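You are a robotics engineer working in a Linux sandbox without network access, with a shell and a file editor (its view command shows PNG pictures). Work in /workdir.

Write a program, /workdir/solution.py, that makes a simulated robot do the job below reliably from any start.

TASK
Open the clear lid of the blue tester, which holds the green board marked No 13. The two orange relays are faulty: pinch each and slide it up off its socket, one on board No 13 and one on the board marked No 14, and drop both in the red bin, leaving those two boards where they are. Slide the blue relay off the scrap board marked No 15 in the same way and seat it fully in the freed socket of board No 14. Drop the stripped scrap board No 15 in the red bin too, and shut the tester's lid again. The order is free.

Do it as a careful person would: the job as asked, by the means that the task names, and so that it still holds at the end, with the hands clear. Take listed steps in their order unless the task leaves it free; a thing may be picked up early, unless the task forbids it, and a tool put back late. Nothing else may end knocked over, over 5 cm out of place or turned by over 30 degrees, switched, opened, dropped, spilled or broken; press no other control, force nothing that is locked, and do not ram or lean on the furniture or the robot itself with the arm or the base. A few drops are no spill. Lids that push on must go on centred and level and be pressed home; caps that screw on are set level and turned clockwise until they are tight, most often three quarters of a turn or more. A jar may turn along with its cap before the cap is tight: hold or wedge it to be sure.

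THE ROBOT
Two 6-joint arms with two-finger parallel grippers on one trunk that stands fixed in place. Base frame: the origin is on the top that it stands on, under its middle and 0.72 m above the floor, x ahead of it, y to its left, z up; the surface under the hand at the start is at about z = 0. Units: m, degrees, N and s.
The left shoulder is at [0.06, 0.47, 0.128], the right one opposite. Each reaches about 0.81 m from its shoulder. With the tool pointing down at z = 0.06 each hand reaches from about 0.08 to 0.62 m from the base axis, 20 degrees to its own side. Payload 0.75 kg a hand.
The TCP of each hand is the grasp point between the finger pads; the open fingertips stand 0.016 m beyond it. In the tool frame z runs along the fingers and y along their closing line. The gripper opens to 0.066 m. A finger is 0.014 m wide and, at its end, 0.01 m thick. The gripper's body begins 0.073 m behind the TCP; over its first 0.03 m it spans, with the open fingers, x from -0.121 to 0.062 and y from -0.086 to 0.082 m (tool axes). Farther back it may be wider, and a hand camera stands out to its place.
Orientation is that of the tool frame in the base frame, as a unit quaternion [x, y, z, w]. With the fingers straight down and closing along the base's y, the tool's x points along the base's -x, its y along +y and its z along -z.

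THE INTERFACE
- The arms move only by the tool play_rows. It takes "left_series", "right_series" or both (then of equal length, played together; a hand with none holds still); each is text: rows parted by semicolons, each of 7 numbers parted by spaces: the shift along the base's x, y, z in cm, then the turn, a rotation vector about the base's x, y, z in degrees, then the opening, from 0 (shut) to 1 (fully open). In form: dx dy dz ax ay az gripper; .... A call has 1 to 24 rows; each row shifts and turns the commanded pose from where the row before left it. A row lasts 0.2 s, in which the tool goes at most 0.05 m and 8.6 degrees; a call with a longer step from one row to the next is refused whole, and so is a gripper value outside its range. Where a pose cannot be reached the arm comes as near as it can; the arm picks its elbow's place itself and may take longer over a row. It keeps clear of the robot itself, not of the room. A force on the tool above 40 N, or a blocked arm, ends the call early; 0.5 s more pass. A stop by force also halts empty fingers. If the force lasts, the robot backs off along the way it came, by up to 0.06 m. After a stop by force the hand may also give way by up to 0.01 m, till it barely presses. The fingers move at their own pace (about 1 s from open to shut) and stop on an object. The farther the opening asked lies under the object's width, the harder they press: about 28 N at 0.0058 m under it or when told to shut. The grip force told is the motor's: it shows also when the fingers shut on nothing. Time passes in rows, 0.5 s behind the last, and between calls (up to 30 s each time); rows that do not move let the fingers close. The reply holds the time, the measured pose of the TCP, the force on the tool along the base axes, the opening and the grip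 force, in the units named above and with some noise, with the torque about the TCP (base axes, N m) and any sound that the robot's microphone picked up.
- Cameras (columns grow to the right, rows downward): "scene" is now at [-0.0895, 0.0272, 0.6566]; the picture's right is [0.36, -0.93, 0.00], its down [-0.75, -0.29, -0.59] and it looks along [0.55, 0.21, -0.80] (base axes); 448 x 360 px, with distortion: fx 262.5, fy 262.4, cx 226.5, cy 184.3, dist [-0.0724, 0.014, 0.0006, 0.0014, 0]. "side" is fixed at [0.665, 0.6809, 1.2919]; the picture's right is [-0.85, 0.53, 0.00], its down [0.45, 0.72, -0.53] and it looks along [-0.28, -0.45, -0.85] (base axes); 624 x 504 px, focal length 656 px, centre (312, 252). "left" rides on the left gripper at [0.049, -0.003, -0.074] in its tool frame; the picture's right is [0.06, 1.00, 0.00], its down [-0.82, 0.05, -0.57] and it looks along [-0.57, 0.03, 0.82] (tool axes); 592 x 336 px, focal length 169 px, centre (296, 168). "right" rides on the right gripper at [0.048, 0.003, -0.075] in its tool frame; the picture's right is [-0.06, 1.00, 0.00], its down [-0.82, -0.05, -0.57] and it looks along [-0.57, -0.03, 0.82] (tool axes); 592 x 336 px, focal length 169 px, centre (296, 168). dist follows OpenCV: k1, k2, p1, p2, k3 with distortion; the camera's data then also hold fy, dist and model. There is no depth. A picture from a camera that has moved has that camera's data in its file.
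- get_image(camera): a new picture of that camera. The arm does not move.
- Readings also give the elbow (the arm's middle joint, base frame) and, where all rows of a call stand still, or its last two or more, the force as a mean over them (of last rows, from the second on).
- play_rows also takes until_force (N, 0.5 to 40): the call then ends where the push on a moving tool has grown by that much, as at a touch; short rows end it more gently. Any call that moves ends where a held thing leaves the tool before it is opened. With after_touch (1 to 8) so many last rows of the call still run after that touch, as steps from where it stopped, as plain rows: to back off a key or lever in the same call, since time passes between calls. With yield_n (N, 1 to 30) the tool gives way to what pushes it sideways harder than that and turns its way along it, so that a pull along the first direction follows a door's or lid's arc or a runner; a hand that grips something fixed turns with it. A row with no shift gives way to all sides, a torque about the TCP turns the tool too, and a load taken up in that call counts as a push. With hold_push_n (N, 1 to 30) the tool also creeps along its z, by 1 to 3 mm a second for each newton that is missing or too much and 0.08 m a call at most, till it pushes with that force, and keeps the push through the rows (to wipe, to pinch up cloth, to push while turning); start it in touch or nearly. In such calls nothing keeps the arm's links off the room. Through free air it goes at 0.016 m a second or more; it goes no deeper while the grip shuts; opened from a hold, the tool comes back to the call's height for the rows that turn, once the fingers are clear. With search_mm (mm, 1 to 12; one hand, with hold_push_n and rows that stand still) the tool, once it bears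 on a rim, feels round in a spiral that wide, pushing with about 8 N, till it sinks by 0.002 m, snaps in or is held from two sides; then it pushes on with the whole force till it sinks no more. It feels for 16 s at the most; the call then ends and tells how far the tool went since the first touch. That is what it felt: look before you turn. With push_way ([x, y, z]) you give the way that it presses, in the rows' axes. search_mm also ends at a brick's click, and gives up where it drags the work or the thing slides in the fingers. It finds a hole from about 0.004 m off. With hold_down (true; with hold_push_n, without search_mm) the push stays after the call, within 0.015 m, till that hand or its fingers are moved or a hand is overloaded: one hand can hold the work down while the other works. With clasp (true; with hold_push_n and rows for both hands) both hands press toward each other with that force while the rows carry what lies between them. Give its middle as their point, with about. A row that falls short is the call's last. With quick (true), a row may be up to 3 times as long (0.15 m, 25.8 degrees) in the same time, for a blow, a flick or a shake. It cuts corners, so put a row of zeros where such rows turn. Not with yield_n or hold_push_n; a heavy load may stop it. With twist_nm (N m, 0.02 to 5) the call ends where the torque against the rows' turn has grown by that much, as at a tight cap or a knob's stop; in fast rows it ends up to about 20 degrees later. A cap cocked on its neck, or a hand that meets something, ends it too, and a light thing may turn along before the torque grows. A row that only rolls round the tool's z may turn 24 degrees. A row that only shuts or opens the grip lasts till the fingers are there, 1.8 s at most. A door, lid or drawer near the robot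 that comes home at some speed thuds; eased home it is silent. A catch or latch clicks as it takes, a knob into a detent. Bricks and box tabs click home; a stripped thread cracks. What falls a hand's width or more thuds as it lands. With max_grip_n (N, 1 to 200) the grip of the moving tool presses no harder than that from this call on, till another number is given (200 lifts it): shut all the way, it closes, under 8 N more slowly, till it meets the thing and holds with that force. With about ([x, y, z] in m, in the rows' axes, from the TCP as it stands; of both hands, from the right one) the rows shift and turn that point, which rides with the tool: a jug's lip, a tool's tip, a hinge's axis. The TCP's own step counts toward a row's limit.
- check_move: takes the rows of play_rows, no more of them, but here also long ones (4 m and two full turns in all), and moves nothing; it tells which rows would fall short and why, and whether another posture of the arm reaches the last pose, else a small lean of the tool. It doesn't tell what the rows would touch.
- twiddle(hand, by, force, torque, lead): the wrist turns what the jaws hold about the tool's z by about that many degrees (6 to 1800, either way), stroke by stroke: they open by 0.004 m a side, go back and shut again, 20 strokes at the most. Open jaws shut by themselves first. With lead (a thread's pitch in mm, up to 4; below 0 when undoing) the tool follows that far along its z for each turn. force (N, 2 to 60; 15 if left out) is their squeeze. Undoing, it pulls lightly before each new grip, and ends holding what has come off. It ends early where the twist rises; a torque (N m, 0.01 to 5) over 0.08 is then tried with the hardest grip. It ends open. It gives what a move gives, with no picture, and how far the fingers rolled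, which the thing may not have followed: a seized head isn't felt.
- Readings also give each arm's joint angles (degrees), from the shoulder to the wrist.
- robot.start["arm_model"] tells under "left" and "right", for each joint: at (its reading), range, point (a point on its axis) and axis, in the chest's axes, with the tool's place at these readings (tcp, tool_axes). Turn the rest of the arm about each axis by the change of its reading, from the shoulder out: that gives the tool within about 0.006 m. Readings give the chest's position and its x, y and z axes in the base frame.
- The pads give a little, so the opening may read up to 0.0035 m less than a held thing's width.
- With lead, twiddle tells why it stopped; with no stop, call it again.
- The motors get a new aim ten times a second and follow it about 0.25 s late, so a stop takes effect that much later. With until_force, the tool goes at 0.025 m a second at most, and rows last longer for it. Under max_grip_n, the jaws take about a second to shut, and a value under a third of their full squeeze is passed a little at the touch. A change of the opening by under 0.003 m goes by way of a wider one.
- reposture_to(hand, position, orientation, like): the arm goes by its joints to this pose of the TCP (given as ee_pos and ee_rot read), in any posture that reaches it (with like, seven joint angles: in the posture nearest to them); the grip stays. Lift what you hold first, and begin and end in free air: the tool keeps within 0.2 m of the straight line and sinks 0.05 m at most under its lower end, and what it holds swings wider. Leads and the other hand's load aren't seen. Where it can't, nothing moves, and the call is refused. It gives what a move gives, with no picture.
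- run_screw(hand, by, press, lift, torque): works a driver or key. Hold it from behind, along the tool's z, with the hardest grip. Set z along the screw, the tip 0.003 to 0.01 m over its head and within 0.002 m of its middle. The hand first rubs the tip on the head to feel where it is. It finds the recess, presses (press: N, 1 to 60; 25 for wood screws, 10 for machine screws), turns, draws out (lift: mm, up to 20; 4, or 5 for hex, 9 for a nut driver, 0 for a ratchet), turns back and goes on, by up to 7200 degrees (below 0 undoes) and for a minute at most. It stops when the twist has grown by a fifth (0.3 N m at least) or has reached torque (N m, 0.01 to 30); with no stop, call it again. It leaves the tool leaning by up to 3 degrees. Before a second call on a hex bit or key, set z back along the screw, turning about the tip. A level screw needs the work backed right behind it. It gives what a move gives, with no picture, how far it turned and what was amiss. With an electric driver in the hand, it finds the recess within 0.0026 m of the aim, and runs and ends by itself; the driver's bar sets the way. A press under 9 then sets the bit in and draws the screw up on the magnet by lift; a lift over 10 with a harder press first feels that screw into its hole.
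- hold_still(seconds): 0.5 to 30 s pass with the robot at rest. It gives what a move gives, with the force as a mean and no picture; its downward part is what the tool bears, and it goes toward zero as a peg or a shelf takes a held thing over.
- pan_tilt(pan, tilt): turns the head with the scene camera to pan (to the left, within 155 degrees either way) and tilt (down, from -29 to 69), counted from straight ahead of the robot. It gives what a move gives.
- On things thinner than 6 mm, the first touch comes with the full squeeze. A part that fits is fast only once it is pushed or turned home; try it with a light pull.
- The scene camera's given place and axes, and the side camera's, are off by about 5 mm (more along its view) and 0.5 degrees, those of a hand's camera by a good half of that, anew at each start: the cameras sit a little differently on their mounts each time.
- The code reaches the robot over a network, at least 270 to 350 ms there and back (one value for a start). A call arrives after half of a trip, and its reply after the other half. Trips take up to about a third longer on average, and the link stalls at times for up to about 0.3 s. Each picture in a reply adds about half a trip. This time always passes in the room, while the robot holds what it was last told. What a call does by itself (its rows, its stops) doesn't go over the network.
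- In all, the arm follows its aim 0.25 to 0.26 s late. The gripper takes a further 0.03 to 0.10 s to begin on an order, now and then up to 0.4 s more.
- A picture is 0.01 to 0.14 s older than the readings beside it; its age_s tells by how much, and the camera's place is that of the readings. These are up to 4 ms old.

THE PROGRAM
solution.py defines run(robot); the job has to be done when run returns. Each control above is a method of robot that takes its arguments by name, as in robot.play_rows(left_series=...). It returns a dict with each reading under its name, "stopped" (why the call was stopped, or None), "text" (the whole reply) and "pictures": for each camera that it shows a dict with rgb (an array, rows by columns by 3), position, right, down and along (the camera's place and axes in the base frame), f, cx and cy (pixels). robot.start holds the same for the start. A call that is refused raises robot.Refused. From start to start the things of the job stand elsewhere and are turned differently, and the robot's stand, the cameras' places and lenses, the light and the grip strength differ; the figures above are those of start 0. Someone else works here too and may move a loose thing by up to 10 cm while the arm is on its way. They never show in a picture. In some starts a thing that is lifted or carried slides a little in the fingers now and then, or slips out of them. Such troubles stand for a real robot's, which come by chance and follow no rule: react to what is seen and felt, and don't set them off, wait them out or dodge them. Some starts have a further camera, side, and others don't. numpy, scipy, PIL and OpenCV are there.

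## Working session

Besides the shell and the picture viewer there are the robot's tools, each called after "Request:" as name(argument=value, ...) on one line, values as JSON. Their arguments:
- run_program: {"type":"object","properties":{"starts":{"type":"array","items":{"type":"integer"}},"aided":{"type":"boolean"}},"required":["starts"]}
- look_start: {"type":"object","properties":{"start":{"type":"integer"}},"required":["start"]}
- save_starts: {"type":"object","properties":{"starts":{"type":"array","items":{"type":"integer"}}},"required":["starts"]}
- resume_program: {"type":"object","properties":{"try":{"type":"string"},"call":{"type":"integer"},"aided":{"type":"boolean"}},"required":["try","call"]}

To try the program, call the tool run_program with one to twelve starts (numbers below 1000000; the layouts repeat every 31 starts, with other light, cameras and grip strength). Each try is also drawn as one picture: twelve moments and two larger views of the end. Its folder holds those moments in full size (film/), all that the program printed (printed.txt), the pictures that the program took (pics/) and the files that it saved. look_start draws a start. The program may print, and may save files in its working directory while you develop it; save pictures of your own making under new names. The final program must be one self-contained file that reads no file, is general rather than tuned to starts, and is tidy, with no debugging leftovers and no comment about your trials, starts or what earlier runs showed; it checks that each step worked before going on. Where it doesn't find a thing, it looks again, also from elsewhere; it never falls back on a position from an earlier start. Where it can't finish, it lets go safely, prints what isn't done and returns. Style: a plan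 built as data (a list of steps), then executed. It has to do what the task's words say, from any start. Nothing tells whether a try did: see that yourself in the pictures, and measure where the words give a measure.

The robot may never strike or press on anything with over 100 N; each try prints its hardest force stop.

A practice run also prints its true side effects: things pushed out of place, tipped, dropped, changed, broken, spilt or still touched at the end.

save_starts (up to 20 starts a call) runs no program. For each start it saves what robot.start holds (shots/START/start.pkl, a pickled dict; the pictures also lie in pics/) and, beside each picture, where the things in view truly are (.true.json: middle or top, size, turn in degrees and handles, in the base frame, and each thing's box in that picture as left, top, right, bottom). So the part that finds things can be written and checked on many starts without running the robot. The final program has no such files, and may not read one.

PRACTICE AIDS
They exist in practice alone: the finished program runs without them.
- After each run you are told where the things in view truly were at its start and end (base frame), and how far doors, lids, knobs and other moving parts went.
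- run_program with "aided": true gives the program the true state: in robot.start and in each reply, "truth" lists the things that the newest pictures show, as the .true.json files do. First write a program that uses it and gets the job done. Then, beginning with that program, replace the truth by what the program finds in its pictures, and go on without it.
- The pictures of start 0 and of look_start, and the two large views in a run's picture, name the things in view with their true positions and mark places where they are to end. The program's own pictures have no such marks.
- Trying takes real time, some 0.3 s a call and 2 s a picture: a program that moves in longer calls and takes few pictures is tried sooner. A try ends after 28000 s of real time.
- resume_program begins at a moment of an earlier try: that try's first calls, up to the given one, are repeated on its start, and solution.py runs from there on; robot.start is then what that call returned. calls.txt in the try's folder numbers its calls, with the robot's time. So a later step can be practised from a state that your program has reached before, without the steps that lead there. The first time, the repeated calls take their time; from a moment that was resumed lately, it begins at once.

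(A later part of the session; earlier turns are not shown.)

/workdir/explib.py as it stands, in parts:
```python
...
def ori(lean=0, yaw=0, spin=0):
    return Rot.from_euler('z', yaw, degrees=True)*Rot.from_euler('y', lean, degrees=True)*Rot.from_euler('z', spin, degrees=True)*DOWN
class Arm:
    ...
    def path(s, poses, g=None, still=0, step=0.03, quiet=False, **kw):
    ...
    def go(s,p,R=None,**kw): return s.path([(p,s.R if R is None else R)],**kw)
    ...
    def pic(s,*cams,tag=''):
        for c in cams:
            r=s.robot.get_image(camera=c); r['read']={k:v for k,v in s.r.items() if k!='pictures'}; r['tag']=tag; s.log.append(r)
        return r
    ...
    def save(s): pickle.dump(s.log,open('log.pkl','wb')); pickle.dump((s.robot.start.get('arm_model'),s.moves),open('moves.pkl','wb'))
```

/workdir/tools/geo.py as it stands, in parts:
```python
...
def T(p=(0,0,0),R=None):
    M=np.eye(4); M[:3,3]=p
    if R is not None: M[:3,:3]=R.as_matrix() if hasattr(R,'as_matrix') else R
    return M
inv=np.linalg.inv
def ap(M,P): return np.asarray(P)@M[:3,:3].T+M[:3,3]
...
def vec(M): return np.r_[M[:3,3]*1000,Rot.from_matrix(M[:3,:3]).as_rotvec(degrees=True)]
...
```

View /workdir/view/a.png

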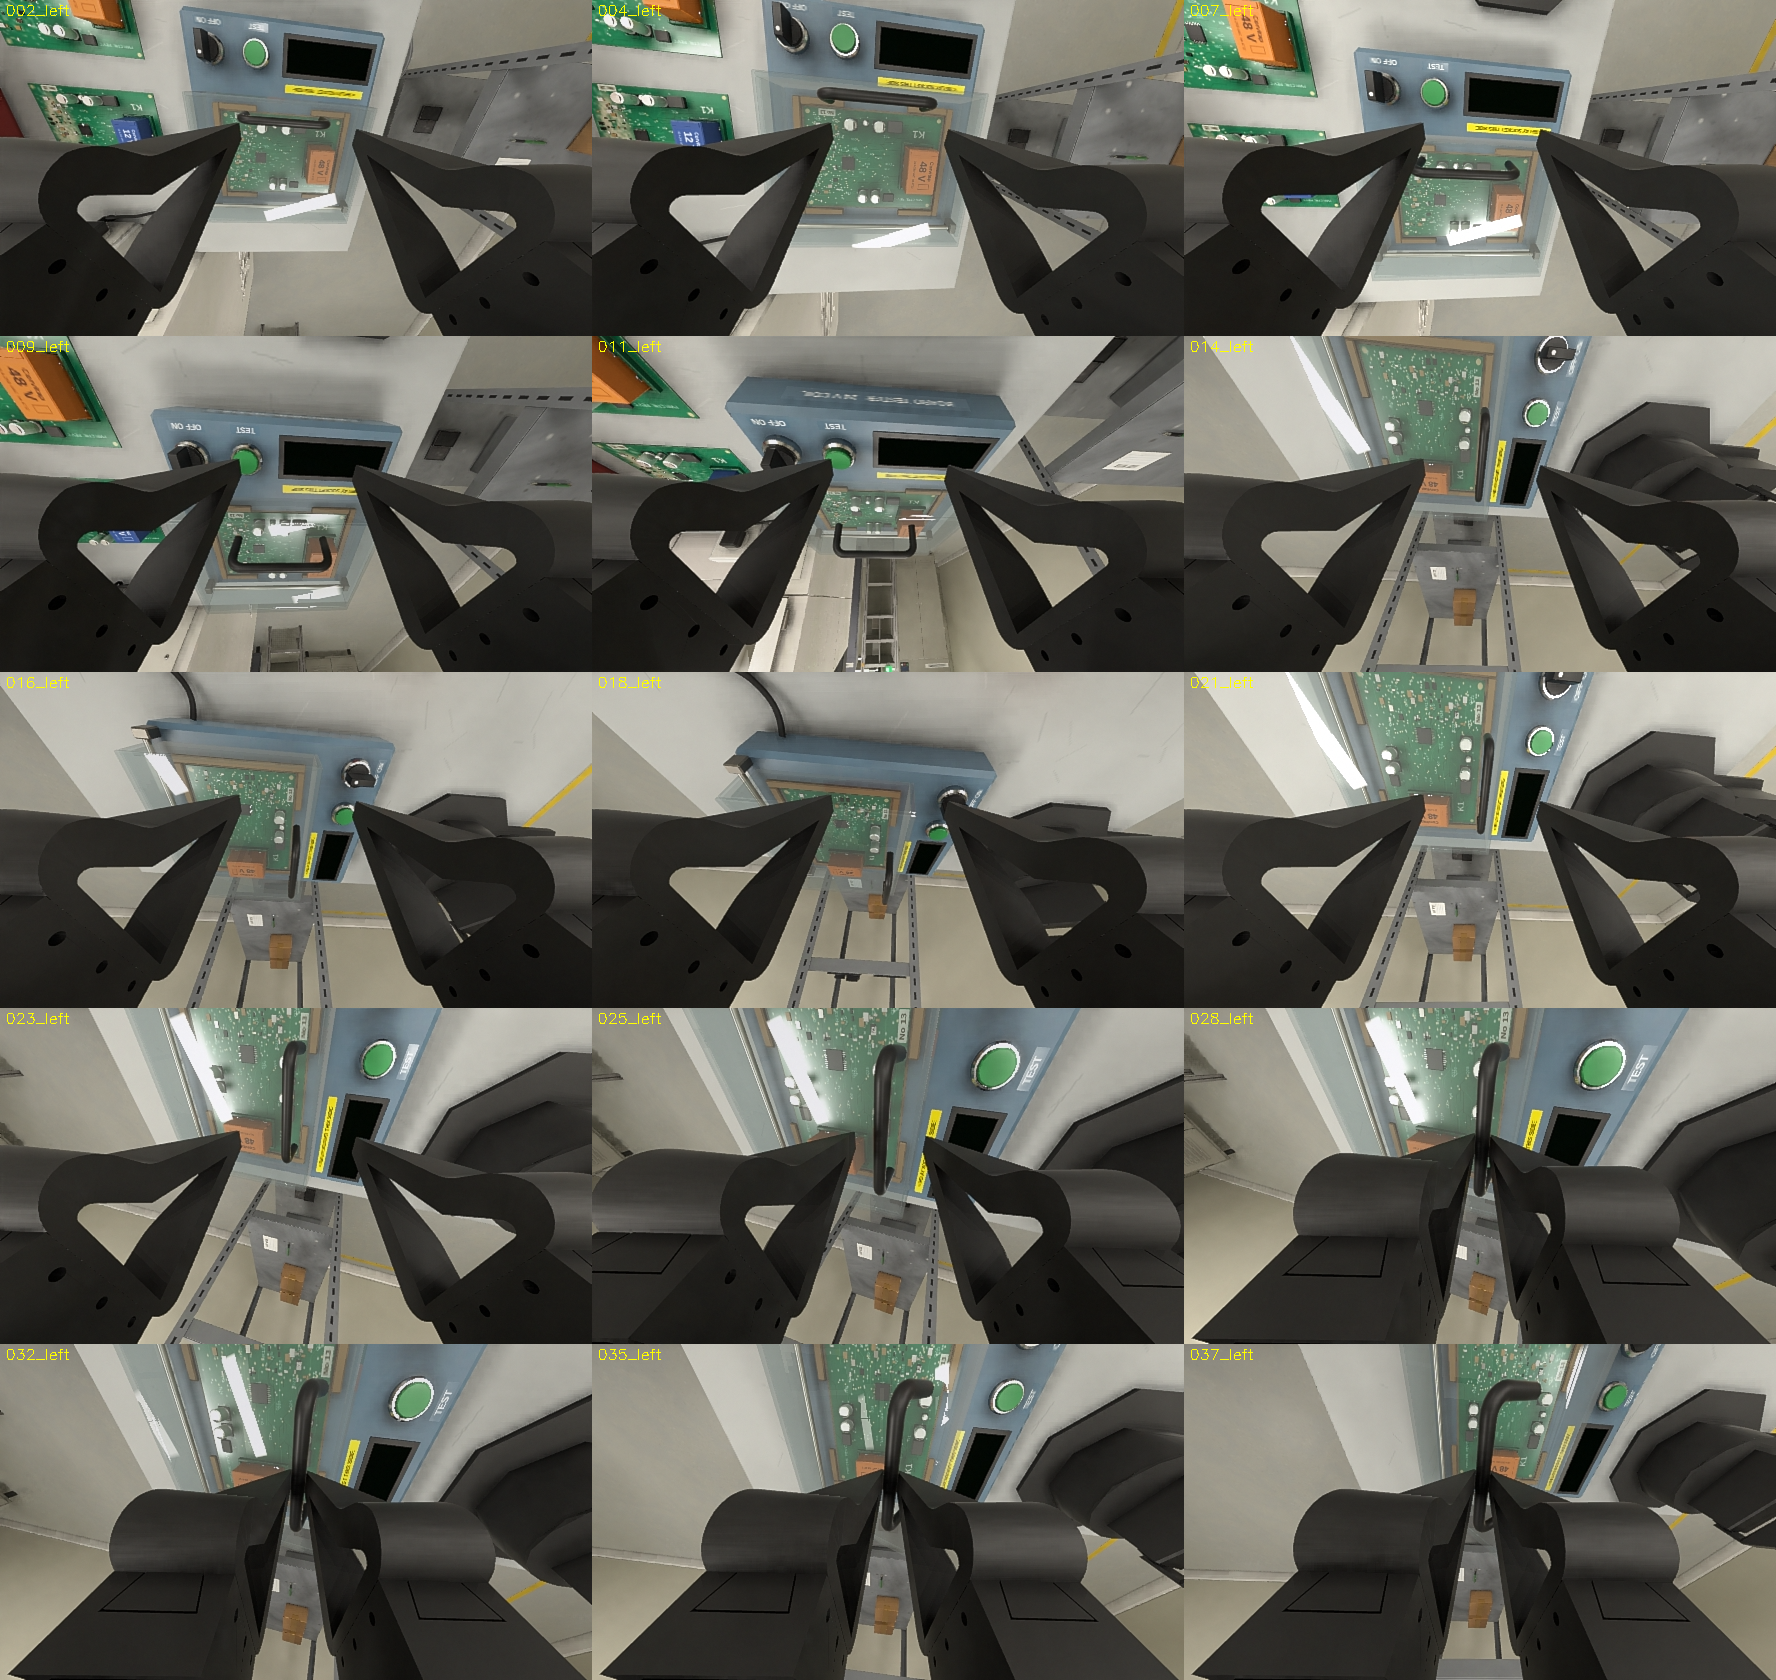

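View /workdir/view/b.png

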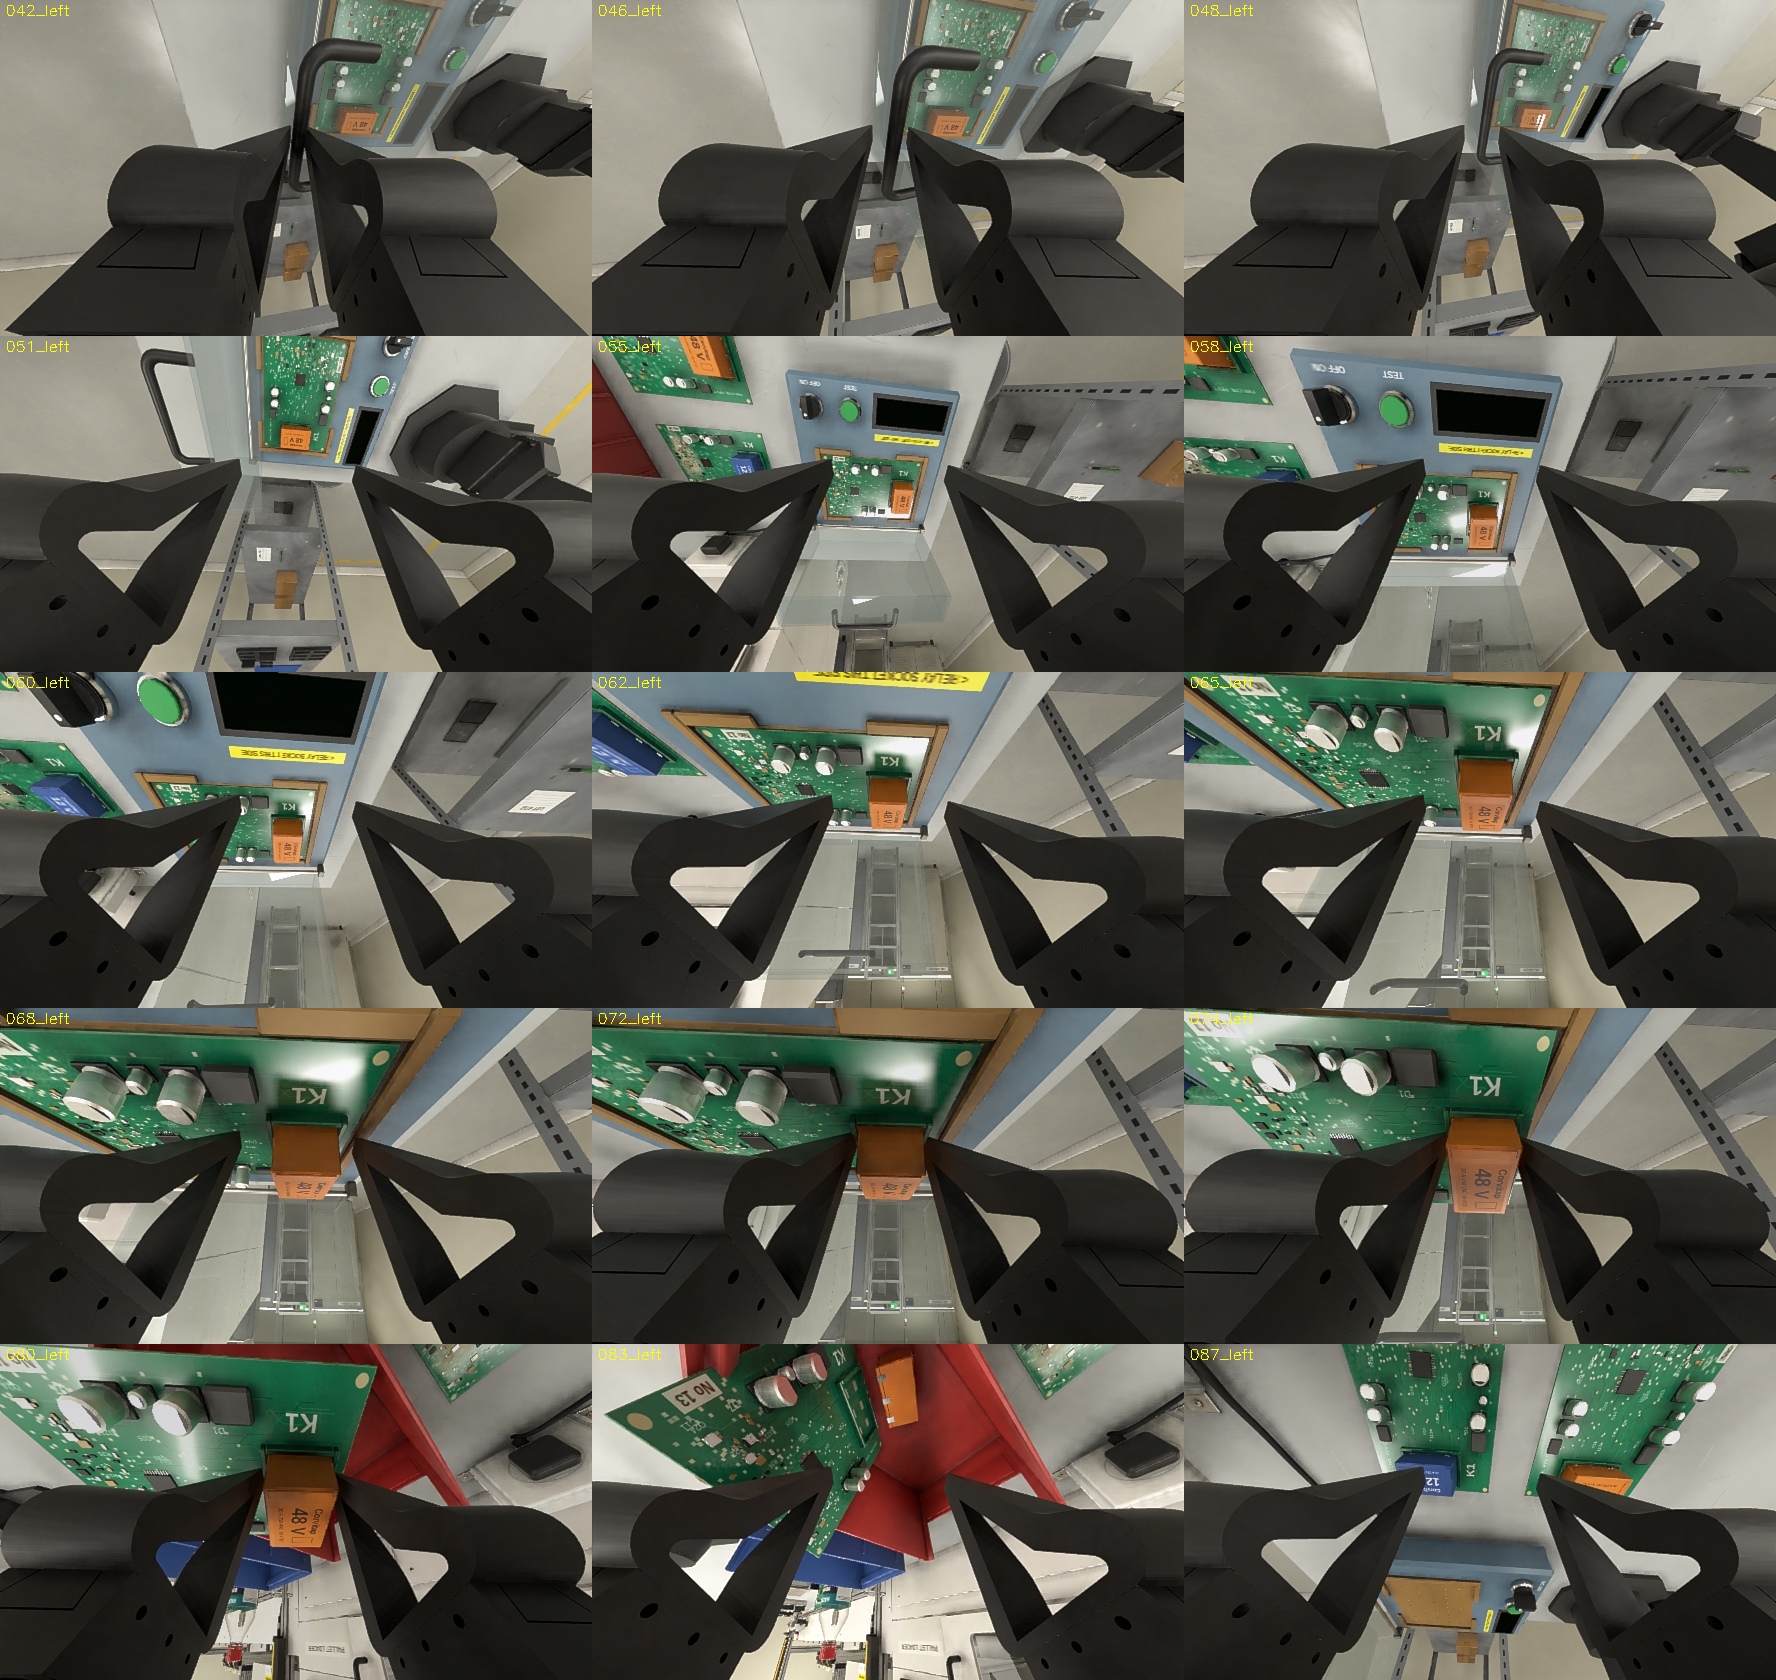

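```bash
cd /workdir; cat > tools/kin.py <<'E'
from geo import *
class Kin:
    def __init__(s,m,chest=(0,0,0.128)):
        k=[i for i,a in enumerate(m['axis']) if np.linalg.norm(a)>.5]; s.k=k
        s.ax=np.array(m['axis'])[k]; s.ax/=np.linalg.norm(s.ax,axis=1)[:,None]
        s.pt=np.array(m['point'])[k]+chest; s.q0=np.radians(m['at'])[k]
        s.T0=T(np.array(m['tcp'])+chest,Rot.from_matrix(np.array(m['tool_axes']).T))
    def fk(s,q,jac=False):
        M=np.eye(4); A=[];P=[]
        for a,p,d in zip(s.ax,s.pt,q-s.q0):
            A.append(M[:3,:3]@a); P.append(ap(M,p))
            R=cv2.Rodrigues(a*d)[0]; M=M@T(p-R@p,R)
        M=M@s.T0
        if jac:
            A=np.array(A); return M,np.vstack([np.cross(A,M[:3,3]-np.array(P)).T,A.T])
        return M
    def ik(s,G,q):
        q=q.copy()
        for _ in range(50):
            M,J=s.fk(q,True); e=np.r_[G[:3,3]-M[:3,3],Rot.from_matrix(G[:3,:3]@M[:3,:3].T).as_rotvec()]
            if np.abs(e).max()<1e-6: break
            d=np.linalg.solve(J.T@J+1e-5*np.eye(6),J.T@e); q+=d*min(1,.3/np.abs(d).max())
        return q
E
cat > tools/t2.py <<'E'
from kin import *
import sys
m,mv=pickle.load(open(sys.argv[1]+'/moves.pkl','rb')); K=Kin(m['left'])
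prev=None
for p,qt,r in mv:
    qr=np.radians(r['left_joint angles'])[K.k]; E=T(r['left_ee_pos'],Rot.from_quat(r['left_ee_rot']))
    qe=K.ik(E,qr); qc=K.ik(T(p,Rot.from_quat(qt)),qr); M,J=K.fk(qr,True)
    tau=J.T@np.r_[r['left_ft_force'],r['left_torque']]
    f=lambda v,n=2:' '.join(f'{x:6.{n}f}' for x in v)
    print(f"{r['time']:5.1f} mv",f(np.degrees(qc-prev) if prev is not None else qc*0,0),'| lag',f(np.degrees(qc-qe)),'| tau',f(tau),'| fkerr',f(vec(inv(M)@E)[:3],1))
    prev=qc
E
python3 tools/t2.py runs/005_start0
```

```text
  2.3 mv      0     -0      0      0      0      0 | lag   0.28   0.60   0.24  -0.25  -0.45   0.16 | tau   0.10  -1.21  -1.43   0.26   0.39   0.01 | fkerr   -0.3    0.0    0.1
  4.0 mv     -2     13     -7      1      4     -2 | lag   0.29   0.81  -1.15  -0.11   0.66   0.20 | tau   0.36   0.53   3.59   0.01   1.50   0.08 | fkerr    0.1   -0.1    0.1
  5.8 mv      2    -14     15     -0     -6      2 | lag   0.73  -1.38   0.33  -0.33  -0.12   0.79 | tau  -0.57   0.08  -2.98  -0.40  -1.51  -0.00 | fkerr   -0.1    0.2   -0.4
  7.7 mv      5    -18     20     -3    -17      5 | lag   0.92  -0.67   0.51  -0.62  -0.87   1.31 | tau   0.04  -0.29  -3.15   0.16  -1.46   0.02 | fkerr   -0.3    0.1   -0.1
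  9.9 mv     19    -24     19    -16    -15     24 | lag   0.39   0.64   0.16  -0.48  -0.90   0.78 | tau   0.07  -0.42  -2.85  -0.30  -1.12   0.03 | fkerr    0.1   -0.2    0.1
 14.0 mv    -17     39    -43     16     24     67 | lag  -0.16   0.57  -0.89   0.78   0.09   0.40 | tau   0.05   0.81   3.43  -0.03   1.32  -0.02 | fkerr   -0.1   -0.1   -0.2
 15.9 mv     13      6     -0     -0     -6     13 | lag   0.18   0.57  -0.56   0.71  -0.76   0.03 | tau   0.25   0.94   4.09   0.06   2.46  -0.05 | fkerr   -0.1   -0.2    0.3
 17.8 mv     13     12     -6    -11      5     15 | lag   0.08   0.55  -1.07   0.25   0.13   0.12 | tau  -0.73   0.61   3.68   0.14   1.75  -0.01 | fkerr    0.1    0.0    0.1
 20.1 mv    -27    -18      7     11      1    -30 | lag  -0.57  -0.72  -0.46   0.88   0.37  -0.35 | tau   0.21  -0.08  -3.22   0.04  -2.40  -0.01 | fkerr    0.2    0.0    0.0
 21.9 mv      0    -14     17     -4    -17      1 | lag   0.02  -0.71   0.32   0.07  -1.04   0.35 | tau   0.21  -0.24  -3.13   0.11  -1.57   0.01 | fkerr   -0.2    0.0    0.2
 24.2 mv     -1      4      5     -0    -10     -0 | lag  -0.30   0.73   0.13   0.66  -0.74  -0.36 | tau   0.14  -1.33  -1.89   0.02  -0.01  -0.04 | fkerr    0.0   -0.1    0.1
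 27.7 mv     -0     -0     -0      0      0     -0 | lag   0.08   0.32   0.13   1.01   0.70  -0.21 | tau  -0.82  -0.39  -2.33  -0.55  -1.88   0.01 | fkerr   -0.2   -0.2   -0.3
 31.4 mv     -1      3     -8      1      7     -2 | lag  -0.20  -0.06  -0.82   0.83   0.74  -0.20 | tau  -0.26   3.69   4.17   0.10  -0.13  -0.01 | fkerr    0.3   -0.3    0.1
 34.1 mv     -3     10    -17      2     13     -3 | lag  -0.16   0.34  -0.88   0.62  -0.15   0.38 | tau   0.07   1.19   5.20   0.01   2.48  -0.14 | fkerr   -0.0    0.0    0.2
 37.0 mv     -2     13    -19      1     12     -2 | lag  -0.07   0.48  -0.46   0.78  -0.26   0.89 | tau  -0.50  -0.97   3.67  -0.36   2.93  -0.19 | fkerr   -0.2    0.1   -0.0
 39.8 mv     -1     15    -22      1     12     -1 | lag   0.08   0.87  -0.64   0.92   0.07   1.27 | tau  -0.18  -1.14   2.84  -0.19   2.76  -0.27 | fkerr   -0.2   -0.1   -0.5
 42.5 mv     -1     12    -17      0      9     -0 | lag   0.20   0.99  -0.72   1.01   0.46   0.96 | tau  -1.32  -1.60   2.38  -0.66   3.12  -0.11 | fkerr    0.3    0.1    0.4
 45.3 mv     -0      0     -0      0      0     -0 | lag   0.15  -0.32   0.01   0.74  -0.33   0.43 | tau  -0.46   1.38   4.23  -0.33   2.99  -0.03 | fkerr    0.2   -0.5    0.4
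 47.8 mv     -0     15    -39      0     23      0 | lag   0.03   6.49 -14.92   1.00   8.68   0.86 | tau  -0.13   0.81   2.01  -0.05   1.71  -0.01 | fkerr    0.1   -0.1    0.2
 50.1 mv      2    -44     60     -1    -26      2 | lag   0.20  -0.68  -2.12   0.29   1.29   0.28 | tau  -0.24  -0.48  -3.70  -0.10  -2.12  -0.05 | fkerr    0.4    0.4   -0.3
 55.0 mv      4    -25     38     -0    -13    -86 | lag   0.76  -0.36  -1.19  -0.26   0.90  -0.06 | tau  -0.25  -0.11  -3.62  -0.14  -1.66   0.08 | fkerr   -0.4   -0.2   -0.0
 57.1 mv     -8      2     16     -0    -18     -8 | lag   0.85   0.92  -1.15  -0.44   0.61   0.84 | tau   0.37  -0.92  -1.53   0.22   0.16   0.00 | fkerr   -0.2    0.1    0.1
 59.0 mv     -5     -8      9     -0    -16     -5 | lag   1.16  -0.66  -0.80  -0.99   0.34   1.65 | tau   0.37  -0.38  -3.32   0.29  -1.58   0.00 | fkerr    0.4   -0.2    0.0
 60.9 mv     -0     -4     11      0    -27     -1 | lag   1.30  -0.63  -0.86  -2.42   0.26   3.16 | tau   0.54  -0.17  -3.34   0.19  -1.67  -0.05 | fkerr   -0.1   -0.1   -0.0
 62.6 mv      0     12     -4      0     -8      0 | lag   1.35   0.43  -1.92  -3.41   0.86   4.38 | tau   0.57   0.73   3.42   0.02   1.88  -0.07 | fkerr   -0.4    0.4    0.1
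 65.2 mv      0      6      4      0    -10     -0 | lag   1.45   0.32  -0.77  -6.24   0.97   7.49 | tau   0.25  -3.67  -3.49  -0.06  -0.83  -0.09 | fkerr    0.1   -0.1    0.4
 68.3 mv      0      0      0     -0     -0      0 | lag   1.83   0.14  -1.05  -4.71   1.84   6.43 | tau  -1.37  -2.09  -2.28  -0.38  -0.60  -0.15 | fkerr    0.1    0.1    0.0
 71.2 mv      0     -6     -4     -0     10      0 | lag   1.41  -1.45  -2.21  -3.55   1.83   4.14 | tau  -0.40   4.16   4.12  -0.12   0.71   0.05 | fkerr   -0.7    0.3   -0.1
 73.4 mv     -0    -23      2     -0     21     -0 | lag   1.43   0.20  -1.60  -1.87   0.90   2.59 | tau  -0.54   0.60  -0.58  -0.23  -1.14   0.04 | fkerr    0.1   -0.0    0.2
 76.2 mv     51     39    -46     -4     32     21 | lag   0.33   1.19  -3.22  -0.24   2.18  -0.10 | tau  -0.26   1.11   3.94  -0.11   1.84   0.02 | fkerr    0.1   -0.4    0.2
 78.6 mv     16     30    -28      1    -13    -14 | lag   0.53   0.68  -2.85  -0.64   1.07   0.08 | tau   0.04   1.04   4.55   0.01   3.41  -0.02 | fkerr    0.0    0.1    0.5
 81.2 mv      0      0     -0      0      0     -0 | lag   0.49   0.45  -2.60  -0.80   1.56   0.55 | tau  -0.11  -0.05   1.63  -0.09   1.56  -0.03 | fkerr   -0.1   -0.2    0.1
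 84.3 mv    -16    -13      6      2     27     43 | lag  -0.33  -1.08  -2.19   0.15   2.20   0.12 | tau   0.18  -0.56  -4.68  -0.02  -3.58  -0.02 | fkerr   -0.2    0.3    0.4
 87.7 mv     -2      1     22     -0    -23     88 | lag  -0.75   0.00  -0.75   0.85   0.46  -0.66 | tau   0.08  -2.01  -1.73   0.11   0.03   0.02 | fkerr    0.1   -0.3    0.3
 89.4 mv      2      5      1      0     -6      2 | lag  -0.18   0.17  -1.00   0.88   0.53  -0.27 | tau  -0.03  -2.39  -2.17  -0.17  -0.19  -0.05 | fkerr   -0.1   -0.6   -0.3
 91.7 mv     -0      4      3      0     -7     -0 | lag  -0.40  -0.12  -0.31   0.91  -0.10  -1.06 | tau  -0.26  -3.27  -2.64  -0.10  -0.19   0.02 | fkerr    0.2   -0.5    0.0
 94.3 mv     -0      0     -0     -0     -0      0 | lag  -0.41  -0.05  -0.36   0.95   0.22  -1.10 | tau   0.02  -4.07  -2.46  -0.01   0.02  -0.08 | fkerr    0.1    0.2   -0.3
 97.8 mv     -0     -5     -4     -0      8      0 | lag  -0.46  -2.39  -1.32   0.84   0.65  -1.09 | tau  -0.37   3.48   1.91  -0.08  -0.53   0.01 | fkerr    0.0   -0.3   -0.1
101.9 mv      0      4      3      0     -7     -0 | lag  -0.38  -0.25  -0.50   0.75   0.12  -0.96 | tau  -0.39  -1.83  -1.53  -0.13   0.02  -0.01 | fkerr    0.3   -0.4   -0.4
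103.6 mv      0     -0      0     -0     -0      0 | lag  -0.50  -0.36  -0.57   1.01   0.16  -1.22 | tau  -0.62  -1.55  -0.85  -0.16   0.30   0.02 | fkerr   -0.2   -0.1    0.3
105.0 mv     -0     -6     -6     -0     13      0 | lag  -0.61  -1.94  -1.72   0.98   1.16  -1.31 | tau  -0.14   2.70   1.72  -0.01  -0.35   0.03 | fkerr   -0.1   -0.4   -0.1
```

```bash
cd /workdir; (echo "import cv2"; sed -n '1,12p' tools/geo.py | grep -v "^def camT\|^    return T(p\['pos"; sed -n '2,$p' tools/kin.py; cat explib.py) > explib2.py; cat > body.py <<'E'
def run(robot):
    a=Arm(robot); K=Kin(robot.start['arm_model']['left'])
    Y=[t for t in robot.start['truth'] if t['name']=='tester lid'][0]['centre'][1]-0.27
    p=np.array([0.22,Y+.05,0.10]); R=ori()
    a.go([0.22,Y+.05,0.25],R)
    r=robot.reposture_to(hand='left',position=p.tolist(),orientation=R.as_quat().tolist()); print(r['text'])
    a.p=p; a.R=R; a.path([],still=2)
    q0=K.ik(T(p,R),np.radians(a.r['left_joint angles'])[K.k])
    def goq(d,still=0):
        M=K.fk(q0+np.radians(d)); a.go(M[:3,3],Rot.from_matrix(M[:3,:3]),still=still,quiet=True)
    sg=np.array([1,1,-1,1,1,-1])
    for d in list(np.arange(1,11)*.2)+list(np.arange(9,-11,-1)*.2)+list(np.arange(-9,11)*.2): goq(d*sg)
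    for _ in range(8): goq(2*sg,still=4)
    for d in list(np.arange(19,-1,-1)*.1): goq(d*sg,still=2)
    for _ in range(5): goq(0*sg,still=4)
    for d in (5,-5,0,1,2,0,-1,-2,2,0): goq(d*sg); goq(d*sg); goq(d*sg)
    for p,l,s in (([0.22,Y+.05,0.10],0,0),([0.24,Y,0.06],25,0),([0.28,Y,0.05],30,0),([0.25,Y+.06,0.06],20,0),([0.27,Y-.02,0.065],20,0),([0.22,Y+.05,0.055],0,0),([0.22,Y+.03,0.08],0,90),([0.24,Y+.05,0.06],10,45),([0.38,Y+.05,0.08],0,0),([0.40,Y,0.07],10,0),([0.36,Y+.03,0.08],0,90)):
        a.go(p,ori(l,s),still=3,quiet=True); a.pic('left')
    for g in (1,.75,.5,.25,0):
        a.go([0.12,Y+.1,0.06] if g<1 else [0.15,Y+.1,.15],ori(20,0),still=3,g=g,quiet=True); a.path([],still=3,quiet=True); a.pic('left')
    a.save()
E
cat explib2.py body.py > solution.py; head -20 solution.py
```

```text
import cv2
import numpy as np, cv2, pickle
from scipy.spatial.transform import Rotation as Rot
from scipy.ndimage import map_coordinates
from scipy.optimize import least_squares
np.set_printoptions(precision=4, suppress=True, linewidth=200)
def T(p=(0,0,0),R=None):
    M=np.eye(4); M[:3,3]=p
    if R is not None: M[:3,:3]=R.as_matrix() if hasattr(R,'as_matrix') else R
    return M
inv=np.linalg.inv
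def ap(M,P): return np.asarray(P)@M[:3,:3].T+M[:3,3]
class Kin:
    def __init__(s,m,chest=(0,0,0.128)):
        k=[i for i,a in enumerate(m['axis']) if np.linalg.norm(a)>.5]; s.k=k
        s.ax=np.array(m['axis'])[k]; s.ax/=np.linalg.norm(s.ax,axis=1)[:,None]
        s.pt=np.array(m['point'])[k]+chest; s.q0=np.radians(m['at'])[k]
        s.T0=T(np.array(m['tcp'])+chest,Rot.from_matrix(np.array(m['tool_axes']).T))
    def fk(s,q,jac=False):
        M=np.eye(4); A=[];P=[]
```

Request:
run_program(starts=[0,1,3], aided=true)

```text
start 0: the program ran to its end; ended at 194 s after 153 calls; force stops 0; side effects: none; picture: runs/006_start0/film.png
truly, at the start (base frame, m): tester lid middle [0.386, 0.42, 0.089], turned to -0.0 degrees (shut 0.0, open 85.0); relay middle [0.392, 0.472, 0.069], turned -90.0 degrees; reject bin middle [0.317, -0.035, 0.063], turned 85.0 degrees; relay middle [0.222, 0.202, 0.017], turned -90.0 degrees; relay middle [0.382, 0.202, 0.017], turned -90.0 degrees; relay socket of board No 14 top [0.222, 0.202, 0.002], turned -90.0 degrees; circuit board middle [0.38, 0.15, 0.01], turned -90.0 degrees; lid middle [0.43, -0.47, 0.236], turned -90.0 degrees; deionised water bottle middle [0.43, -0.47, 0.122], turned -90.0 degrees; antistatic brush middle [0.27, -0.5, 0.018], turned -90.0 degrees; tester power switch middle [0.267, 0.335, 0.071], turned to 0.0 degrees (shut 0.0, open 90.0); tester start button middle [0.267, 0.385, 0.061], slid to -0.0 (shut 0.0, open 0.004); spare gripper jaw middle [0.26, -0.41, 0.006], turned -90.0 degrees; circuit board middle [0.435, -0.66, 0.064], turned -90.0 degrees; circuit board middle [0.39, 0.42, 0.062], turned -90.0 degrees; stock bin middle [0.315, -0.245, 0.063], turned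 -90.0 degrees
truly, at the end (base frame, m): tester lid middle [0.386, 0.42, 0.089], turned to -0.0 degrees (shut 0.0, open 85.0); relay middle [0.392, 0.472, 0.069], turned -90.0 degrees; reject bin middle [0.317, -0.035, 0.063], turned 85.0 degrees; relay middle [0.221, 0.203, 0.017], turned -90.0 degrees; relay middle [0.382, 0.202, 0.017], turned -90.0 degrees; relay socket of board No 14 top [0.221, 0.204, 0.002], turned -90.0 degrees; circuit board middle [0.38, 0.15, 0.01], turned -90.0 degrees; circuit board middle [0.219, 0.152, 0.01], turned -90.0 degrees; lid middle [0.43, -0.47, 0.236], turned -90.0 degrees; tester power switch middle [0.267, 0.335, 0.071], turned to 0.0 degrees (shut 0.0, open 90.0); tester start button middle [0.267, 0.385, 0.061], slid to -0.0 (shut 0.0, open 0.004); deionised water bottle middle [0.43, -0.47, 0.122], turned -90.0 degrees; board tester middle [0.355, 0.42, 0.035], turned -90.0 degrees; antistatic brush middle [0.27, -0.5, 0.018], turned -90.0 degrees; circuit board middle [0.39, 0.42, 0.062], turned -90.0 degrees; spare gripper jaw middle [0.26, -0.41, 0.006], turned -90.0 degrees
truly, parts that move: tester lid turns from 0 (shut) to 85 (open) degrees: -0 at the start, -0 to -0 on the way, -0 at the end; tester power switch turns from 0 (shut) to 90 (open) degrees: 0 at the start, 0 to 0 on the way, 0 at the end; tester start button slides from 0 (shut) to 4 (open) mm: -0 at the start, -0 to -0 on the way, -0 at the end
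2.1 cmd [0.22 0.2  0.25] err [-0.7  2.5  3.9] [-0.1 -0.5 -0.3] F [1.0, -0.3, 6.2] op 0.0657 0.0 None []
time: 3.7
left_ee_pos: [0.2197, 0.2, 0.1012]
left_ee_rot: [0.002, 1.0, 0.0, -0.001]
left_ft_force: [0.1, -0.6, 6.2]
left_torque: [0.24, 0.23, 0.02]
left_opening: 0.0657
left_grasp_force: 0.1
left_joint angles: [59.3, -3.0, 0.0, 118.7, 0.1, 64.5, 59.0]
left_elbow: [0.0811, 0.4336, 0.4329]
right_ee_pos: [0.3005, -0.47, 0.3264]
right_ee_rot: [0.0, 1.0, -0.001, -0.003]
right_ft_force: [0.3, -0.4, 1.0]
right_torque: [0.07, -0.03, 0.04]
right_opening: 0.0662
right_grasp_force: 0.1
right_joint angles: [0.1, -19.3, 0.0, 90.7, -0.1, 108.9, 0.0]
right_elbow: [0.0173, -0.4715, 0.4315]
chest position: [0.0001, 0.0001, 0.128]
chest axes: [[1.0, 0.0, 0.0], [0.0, 1.0, 0.0], [0.0, 0.0, 1.0]]
head pan, tilt: [21.1, 53.6]
4.9 cmd [0.22 0.2  0.1 ] err [-0.5  0.4  0.1] [ 0.1  0.2 -0.2] F [1.2, -0.9, 5.0] op 0.0657 0.1 None []

start 1: the program ran to its end; ended at 198 s after 153 calls; force stops 0; side effects: fitted board was pushed out of place; picture: runs/006_start1/film.png
truly, at the start (base frame, m): tester lid middle [0.386, 0.37, 0.089], turned to -0.0 degrees (shut 0.0, open 85.0); relay middle [0.392, 0.422, 0.069], turned -90.0 degrees; reject bin middle [0.335, -0.09, 0.063], turned 100.0 degrees; relay middle [0.222, 0.152, 0.017], turned -90.0 degrees; relay middle [0.382, 0.152, 0.017], turned -90.0 degrees; relay socket of board No 14 top [0.222, 0.152, 0.002], turned -90.0 degrees; circuit board middle [0.38, 0.1, 0.01], turned -90.0 degrees; lid middle [0.43, -0.52, 0.236], turned -90.0 degrees; deionised water bottle middle [0.43, -0.52, 0.122], turned -90.0 degrees; tester power switch middle [0.267, 0.285, 0.071], turned to 0.0 degrees (shut 0.0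, open 90.0); tester start button middle [0.267, 0.335, 0.061], slid to -0.0 (shut 0.0, open 0.004); circuit board middle [0.39, 0.37, 0.062], turned -90.0 degrees; board tester middle [0.355, 0.37, 0.035], turned -90.0 degrees; antistatic brush middle [0.27, -0.55, 0.018], turned -90.0 degrees; spare gripper jaw middle [0.26, -0.46, 0.006], turned -90.0 degrees; stock bin middle [0.315, -0.295, 0.063], turned -90.0 degrees
truly, at the end (base frame, m): tester lid middle [0.386, 0.37, 0.089], turned to -0.0 degrees (shut 0.0, open 85.0); relay middle [0.392, 0.422, 0.069], turned -90.0 degrees; reject bin middle [0.335, -0.09, 0.063], turned 100.0 degrees; relay middle [0.186, 0.203, 0.017], turned -86.0 degrees; relay middle [0.382, 0.152, 0.017], turned -90.0 degrees; relay socket of board No 14 top [0.187, 0.202, 0.002], turned -86.0 degrees; circuit board middle [0.38, 0.1, 0.01], turned -90.0 degrees; circuit board middle [0.188, 0.15, 0.01], turned -86.0 degrees; lid middle [0.43, -0.52, 0.236], turned -90.0 degrees; tester power switch middle [0.267, 0.285, 0.071], turned to 0.0 degrees (shut 0.0, open 90.0); tester start button middle [0.267, 0.335, 0.061], slid to -0.0 (shut 0.0, open 0.004); deionised water bottle middle [0.43, -0.52, 0.122], turned -90.0 degrees; board tester middle [0.355, 0.37, 0.035], turned -90.0 degrees; antistatic brush middle [0.27, -0.55, 0.018], turned -90.0 degrees; circuit board middle [0.39, 0.37, 0.062], turned -90.0 degrees; spare gripper jaw middle [0.26, -0.46, 0.006], turned -90.0 degrees
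truly, parts that move: tester lid turns from 0 (shut) to 85 (open) degrees: -0 at the start, -0 to -0 on the way, -0 at the end; tester power switch turns from 0 (shut) to 90 (open) degrees: 0 at the start, 0 to 0 on the way, 0 at the end; tester start button slides from 0 (shut) to 4 (open) mm: -0 at the start, -0 to -0 on the way, -0 at the end
2.5 cmd [0.22 0.15 0.25] err [-1.2  4.9  0.3] [ 0.7  0.1 -0.1] F [-5.2, 10.9, -4.5] op 0.066 0.2 None []
time: 4.1
left_ee_pos: [0.2203, 0.1505, 0.1006]
left_ee_rot: [0.001, 1.0, 0.003, 0.001]
left_ft_force: [1.5, -1.3, 5.6]
left_torque: [0.28, 0.17, -0.02]
left_opening: 0.066
left_grasp_force: 0.0
left_joint angles: [63.5, 4.7, 0.0, 109.2, -0.2, 66.3, 63.4]
left_elbow: [0.0977, 0.3961, 0.4226]
right_ee_pos: [0.3004, -0.4702, 0.326]
right_ee_rot: [0.002, 1.0, 0.0, -0.005]
right_ft_force: [-1.4, 0.5, -1.7]
right_torque: [-0.06, -0.29, -0.06]
right_opening: 0.066
right_grasp_force: 0.2
right_joint angles: [-0.1, -19.2, 0.0, 90.8, 0.0, 109.0, 0.1]
right_elbow: [0.0147, -0.4695, 0.4323]
chest position: [-0.0, -0.0, 0.128]
chest axes: [[1.0, 0.0, 0.0], [0.0, 1.0, 0.0], [0.0, 0.0, 1.0]]
head pan, tilt: [21.8, 46.3]
5.3 cmd [0.22 0.15 0.1 ] err [0.1 1.1 0. ] [ 0.3  0.  -0.1] F [1.7, -0.5, 5.7] op 0.066 0.0 None []

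start 3: the program ran to its end; ended at 203 s after 153 calls; force stops 0; side effects: none; picture: runs/006_start3/film.png
truly, at the start (base frame, m): tester lid middle [0.386, 0.47, 0.089], turned to -0.0 degrees (shut 0.0, open 85.0); relay middle [0.392, 0.522, 0.069], turned -90.0 degrees; reject bin middle [0.369, 0.017, 0.063], turned -92.0 degrees; relay middle [0.222, 0.252, 0.017], turned -90.0 degrees; relay middle [0.382, 0.252, 0.017], turned -90.0 degrees; relay socket of board No 14 top [0.222, 0.252, 0.002], turned -90.0 degrees; circuit board middle [0.38, 0.2, 0.01], turned -90.0 degrees; lid middle [0.43, -0.42, 0.236], turned -90.0 degrees; deionised water bottle middle [0.43, -0.42, 0.122], turned -90.0 degrees; tester power switch middle [0.267, 0.385, 0.071], turned to 0.0 degrees (shut 0.0, open 90.0); antistatic brush middle [0.27, -0.45, 0.018], turned -90.0 degrees; tester start button middle [0.267, 0.435, 0.061], slid to -0.0 (shut 0.0, open 0.004); circuit board middle [0.435, -0.61, 0.064], turned -90.0 degrees; spare gripper jaw middle [0.26, -0.36, 0.006], turned -90.0 degrees; circuit board middle [0.475, -0.61, 0.064], turned -90.0 degrees; circuit board middle [0.515, -0.61, 0.064], turned -90.0 degrees
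truly, at the end (base frame, m): tester lid middle [0.386, 0.47, 0.089], turned to -0.0 degrees (shut 0.0, open 85.0); relay middle [0.392, 0.522, 0.069], turned -90.0 degrees; reject bin middle [0.369, 0.017, 0.063], turned -92.0 degrees; relay middle [0.222, 0.252, 0.017], turned -90.0 degrees; relay middle [0.382, 0.252, 0.017], turned -90.0 degrees; relay socket of board No 14 top [0.222, 0.252, 0.002], turned -90.0 degrees; circuit board middle [0.38, 0.2, 0.01], turned -90.0 degrees; circuit board middle [0.22, 0.2, 0.01], turned -90.0 degrees; lid middle [0.43, -0.42, 0.236], turned -90.0 degrees; tester power switch middle [0.267, 0.385, 0.071], turned to 0.0 degrees (shut 0.0, open 90.0); tester start button middle [0.267, 0.435, 0.061], slid to -0.0 (shut 0.0, open 0.004); deionised water bottle middle [0.43, -0.42, 0.122], turned -90.0 degrees; board tester middle [0.355, 0.47, 0.035], turned -90.0 degrees; antistatic brush middle [0.27, -0.45, 0.018], turned -90.0 degrees; circuit board middle [0.39, 0.47, 0.062], turned -90.0 degrees; circuit board middle [0.435, -0.61, 0.064], turned -90.0 degrees
truly, parts that move: tester lid turns from 0 (shut) to 85 (open) degrees: -0 at the start, -0 to -0 on the way, -0 at the end; tester power switch turns from 0 (shut) to 90 (open) degrees: 0 at the start, 0 to 0 on the way, 0 at the end; tester start button slides from 0 (shut) to 4 (open) mm: -0 at the start, -0 to -0 on the way, -0 at the end
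2.0 cmd [0.22 0.25 0.25] err [0.4 4.4 3.9] [-0.5 -0.6  0.1] F [1.1, 0.1, 6.0] op 0.066 0.1 None []
time: 3.6
left_ee_pos: [0.2209, 0.2507, 0.1018]
left_ee_rot: [-0.002, 1.0, 0.0, 0.0]
left_ft_force: [1.9, -1.5, 5.3]
left_torque: [0.31, 0.11, -0.06]
left_opening: 0.066
left_grasp_force: 0.0
left_joint angles: [53.7, -10.7, 0.0, 126.9, 0.1, 63.8, 53.8]
left_elbow: [0.0628, 0.4665, 0.4369]
right_ee_pos: [0.3005, -0.4701, 0.3261]
right_ee_rot: [0.001, 1.0, -0.001, -0.003]
right_ft_force: [-2.2, -1.2, -1.0]
right_torque: [0.07, -0.03, 0.02]
right_opening: 0.0658
right_grasp_force: 0.0
right_joint angles: [0.1, -19.2, 0.0, 90.8, -0.1, 108.9, 0.1]
right_elbow: [0.0169, -0.4698, 0.4299]
chest position: [-0.0, 0.0, 0.128]
chest axes: [[1.0, 0.0, 0.0], [0.0, 1.0, 0.0], [0.0, 0.0, 1.0]]
head pan, tilt: [25.1, 53.3]
4.9 cmd [0.22 0.25 0.1 ] err [0.4 0.6 0.7] [0.  0.1 0.2] F [1.2, 0.0, 5.7] op 0.066 0.1 None []
```

```bash
cd /workdir; python3 -c "import matplotlib" ; cat > tools/t3.py <<'E'
from kin import *
import sys
img=np.full((1200,1800,3),255,np.uint8)
for si,s in enumerate((0,1,3)):
  m,mv=pickle.load(open(f'runs/006_start{s}/moves.pkl','rb')); K=Kin(m['left'])
  QC=[];QE=[];TT=[]
  for p,qt,r in mv[1:115]:
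    qr=np.radians(r['left_joint angles'])[K.k]; E=T(r['left_ee_pos'],Rot.from_quat(r['left_ee_rot']))
    QE.append(K.ik(E,qr)); QC.append(K.ik(T(p,Rot.from_quat(qt)),qr)); TT.append(r['time'])
  QE=np.degrees(QE-QC[0]);QC=np.degrees(QC-QC[0])
  for j in range(6):
    x0=(j%3)*600; y0=(j//3)*600
    P=lambda i,v:(int(x0+i*5.2),int(y0+300-np.clip(v,-2.9,2.9)*100))
    for v in (-2,-1,0,1,2): cv2.line(img,P(0,v),P(113,v),(200,200,200))
    for i in range(len(QC)-1):
        cv2.line(img,P(i,QC[i,j]),P(i+1,QC[i+1,j]),(0,0,0)); cv2.line(img,P(i,QE[i,j]),P(i+1,QE[i+1,j]),[(255,0,0),(0,160,0),(0,0,255)][si])
cv2.imwrite('view/a.png',img); print(np.diff(TT))
E
python3 tools/t3.py
```

```text
[1.1 1.  1.2 1.1 1.1 1.1 1.  1.1 1.1 1.1 1.1 1.1 1.1 1.  1.1 1.1 1.1 1.  1.1 1.1 1.1 1.  1.1 1.1 1.2 1.1 1.1 1.1 1.1 1.  1.1 1.1 1.1 1.2 1.  1.1 1.1 1.  1.1 1.1 1.1 1.  1.1 1.1 1.1 1.  1.1 1.1 1.1
 1.  1.9 1.9 1.9 1.9 1.8 1.9 1.9 1.9 1.5 1.5 1.4 1.5 1.5 1.5 1.5 1.4 1.5 1.5 1.5 1.4 1.5 1.5 1.4 1.5 1.5 1.5 1.4 1.5 1.9 1.9 1.8 1.9 1.9 1.2 1.1 1.1 1.7 1.  1.1 1.3 1.  1.1 1.1 1.  1.1 1.1 1.  1.1
 1.1 1.1 1.1 1.  1.1 1.1 1.  1.1 1.1 1.3 1.1 1.  1.2 1.1 1.1]Traceback (most recent call last):
  File "<string>", line 1, in <module>
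    import matplotlib
ModuleNotFoundError: No module named 'matplotlib'
```

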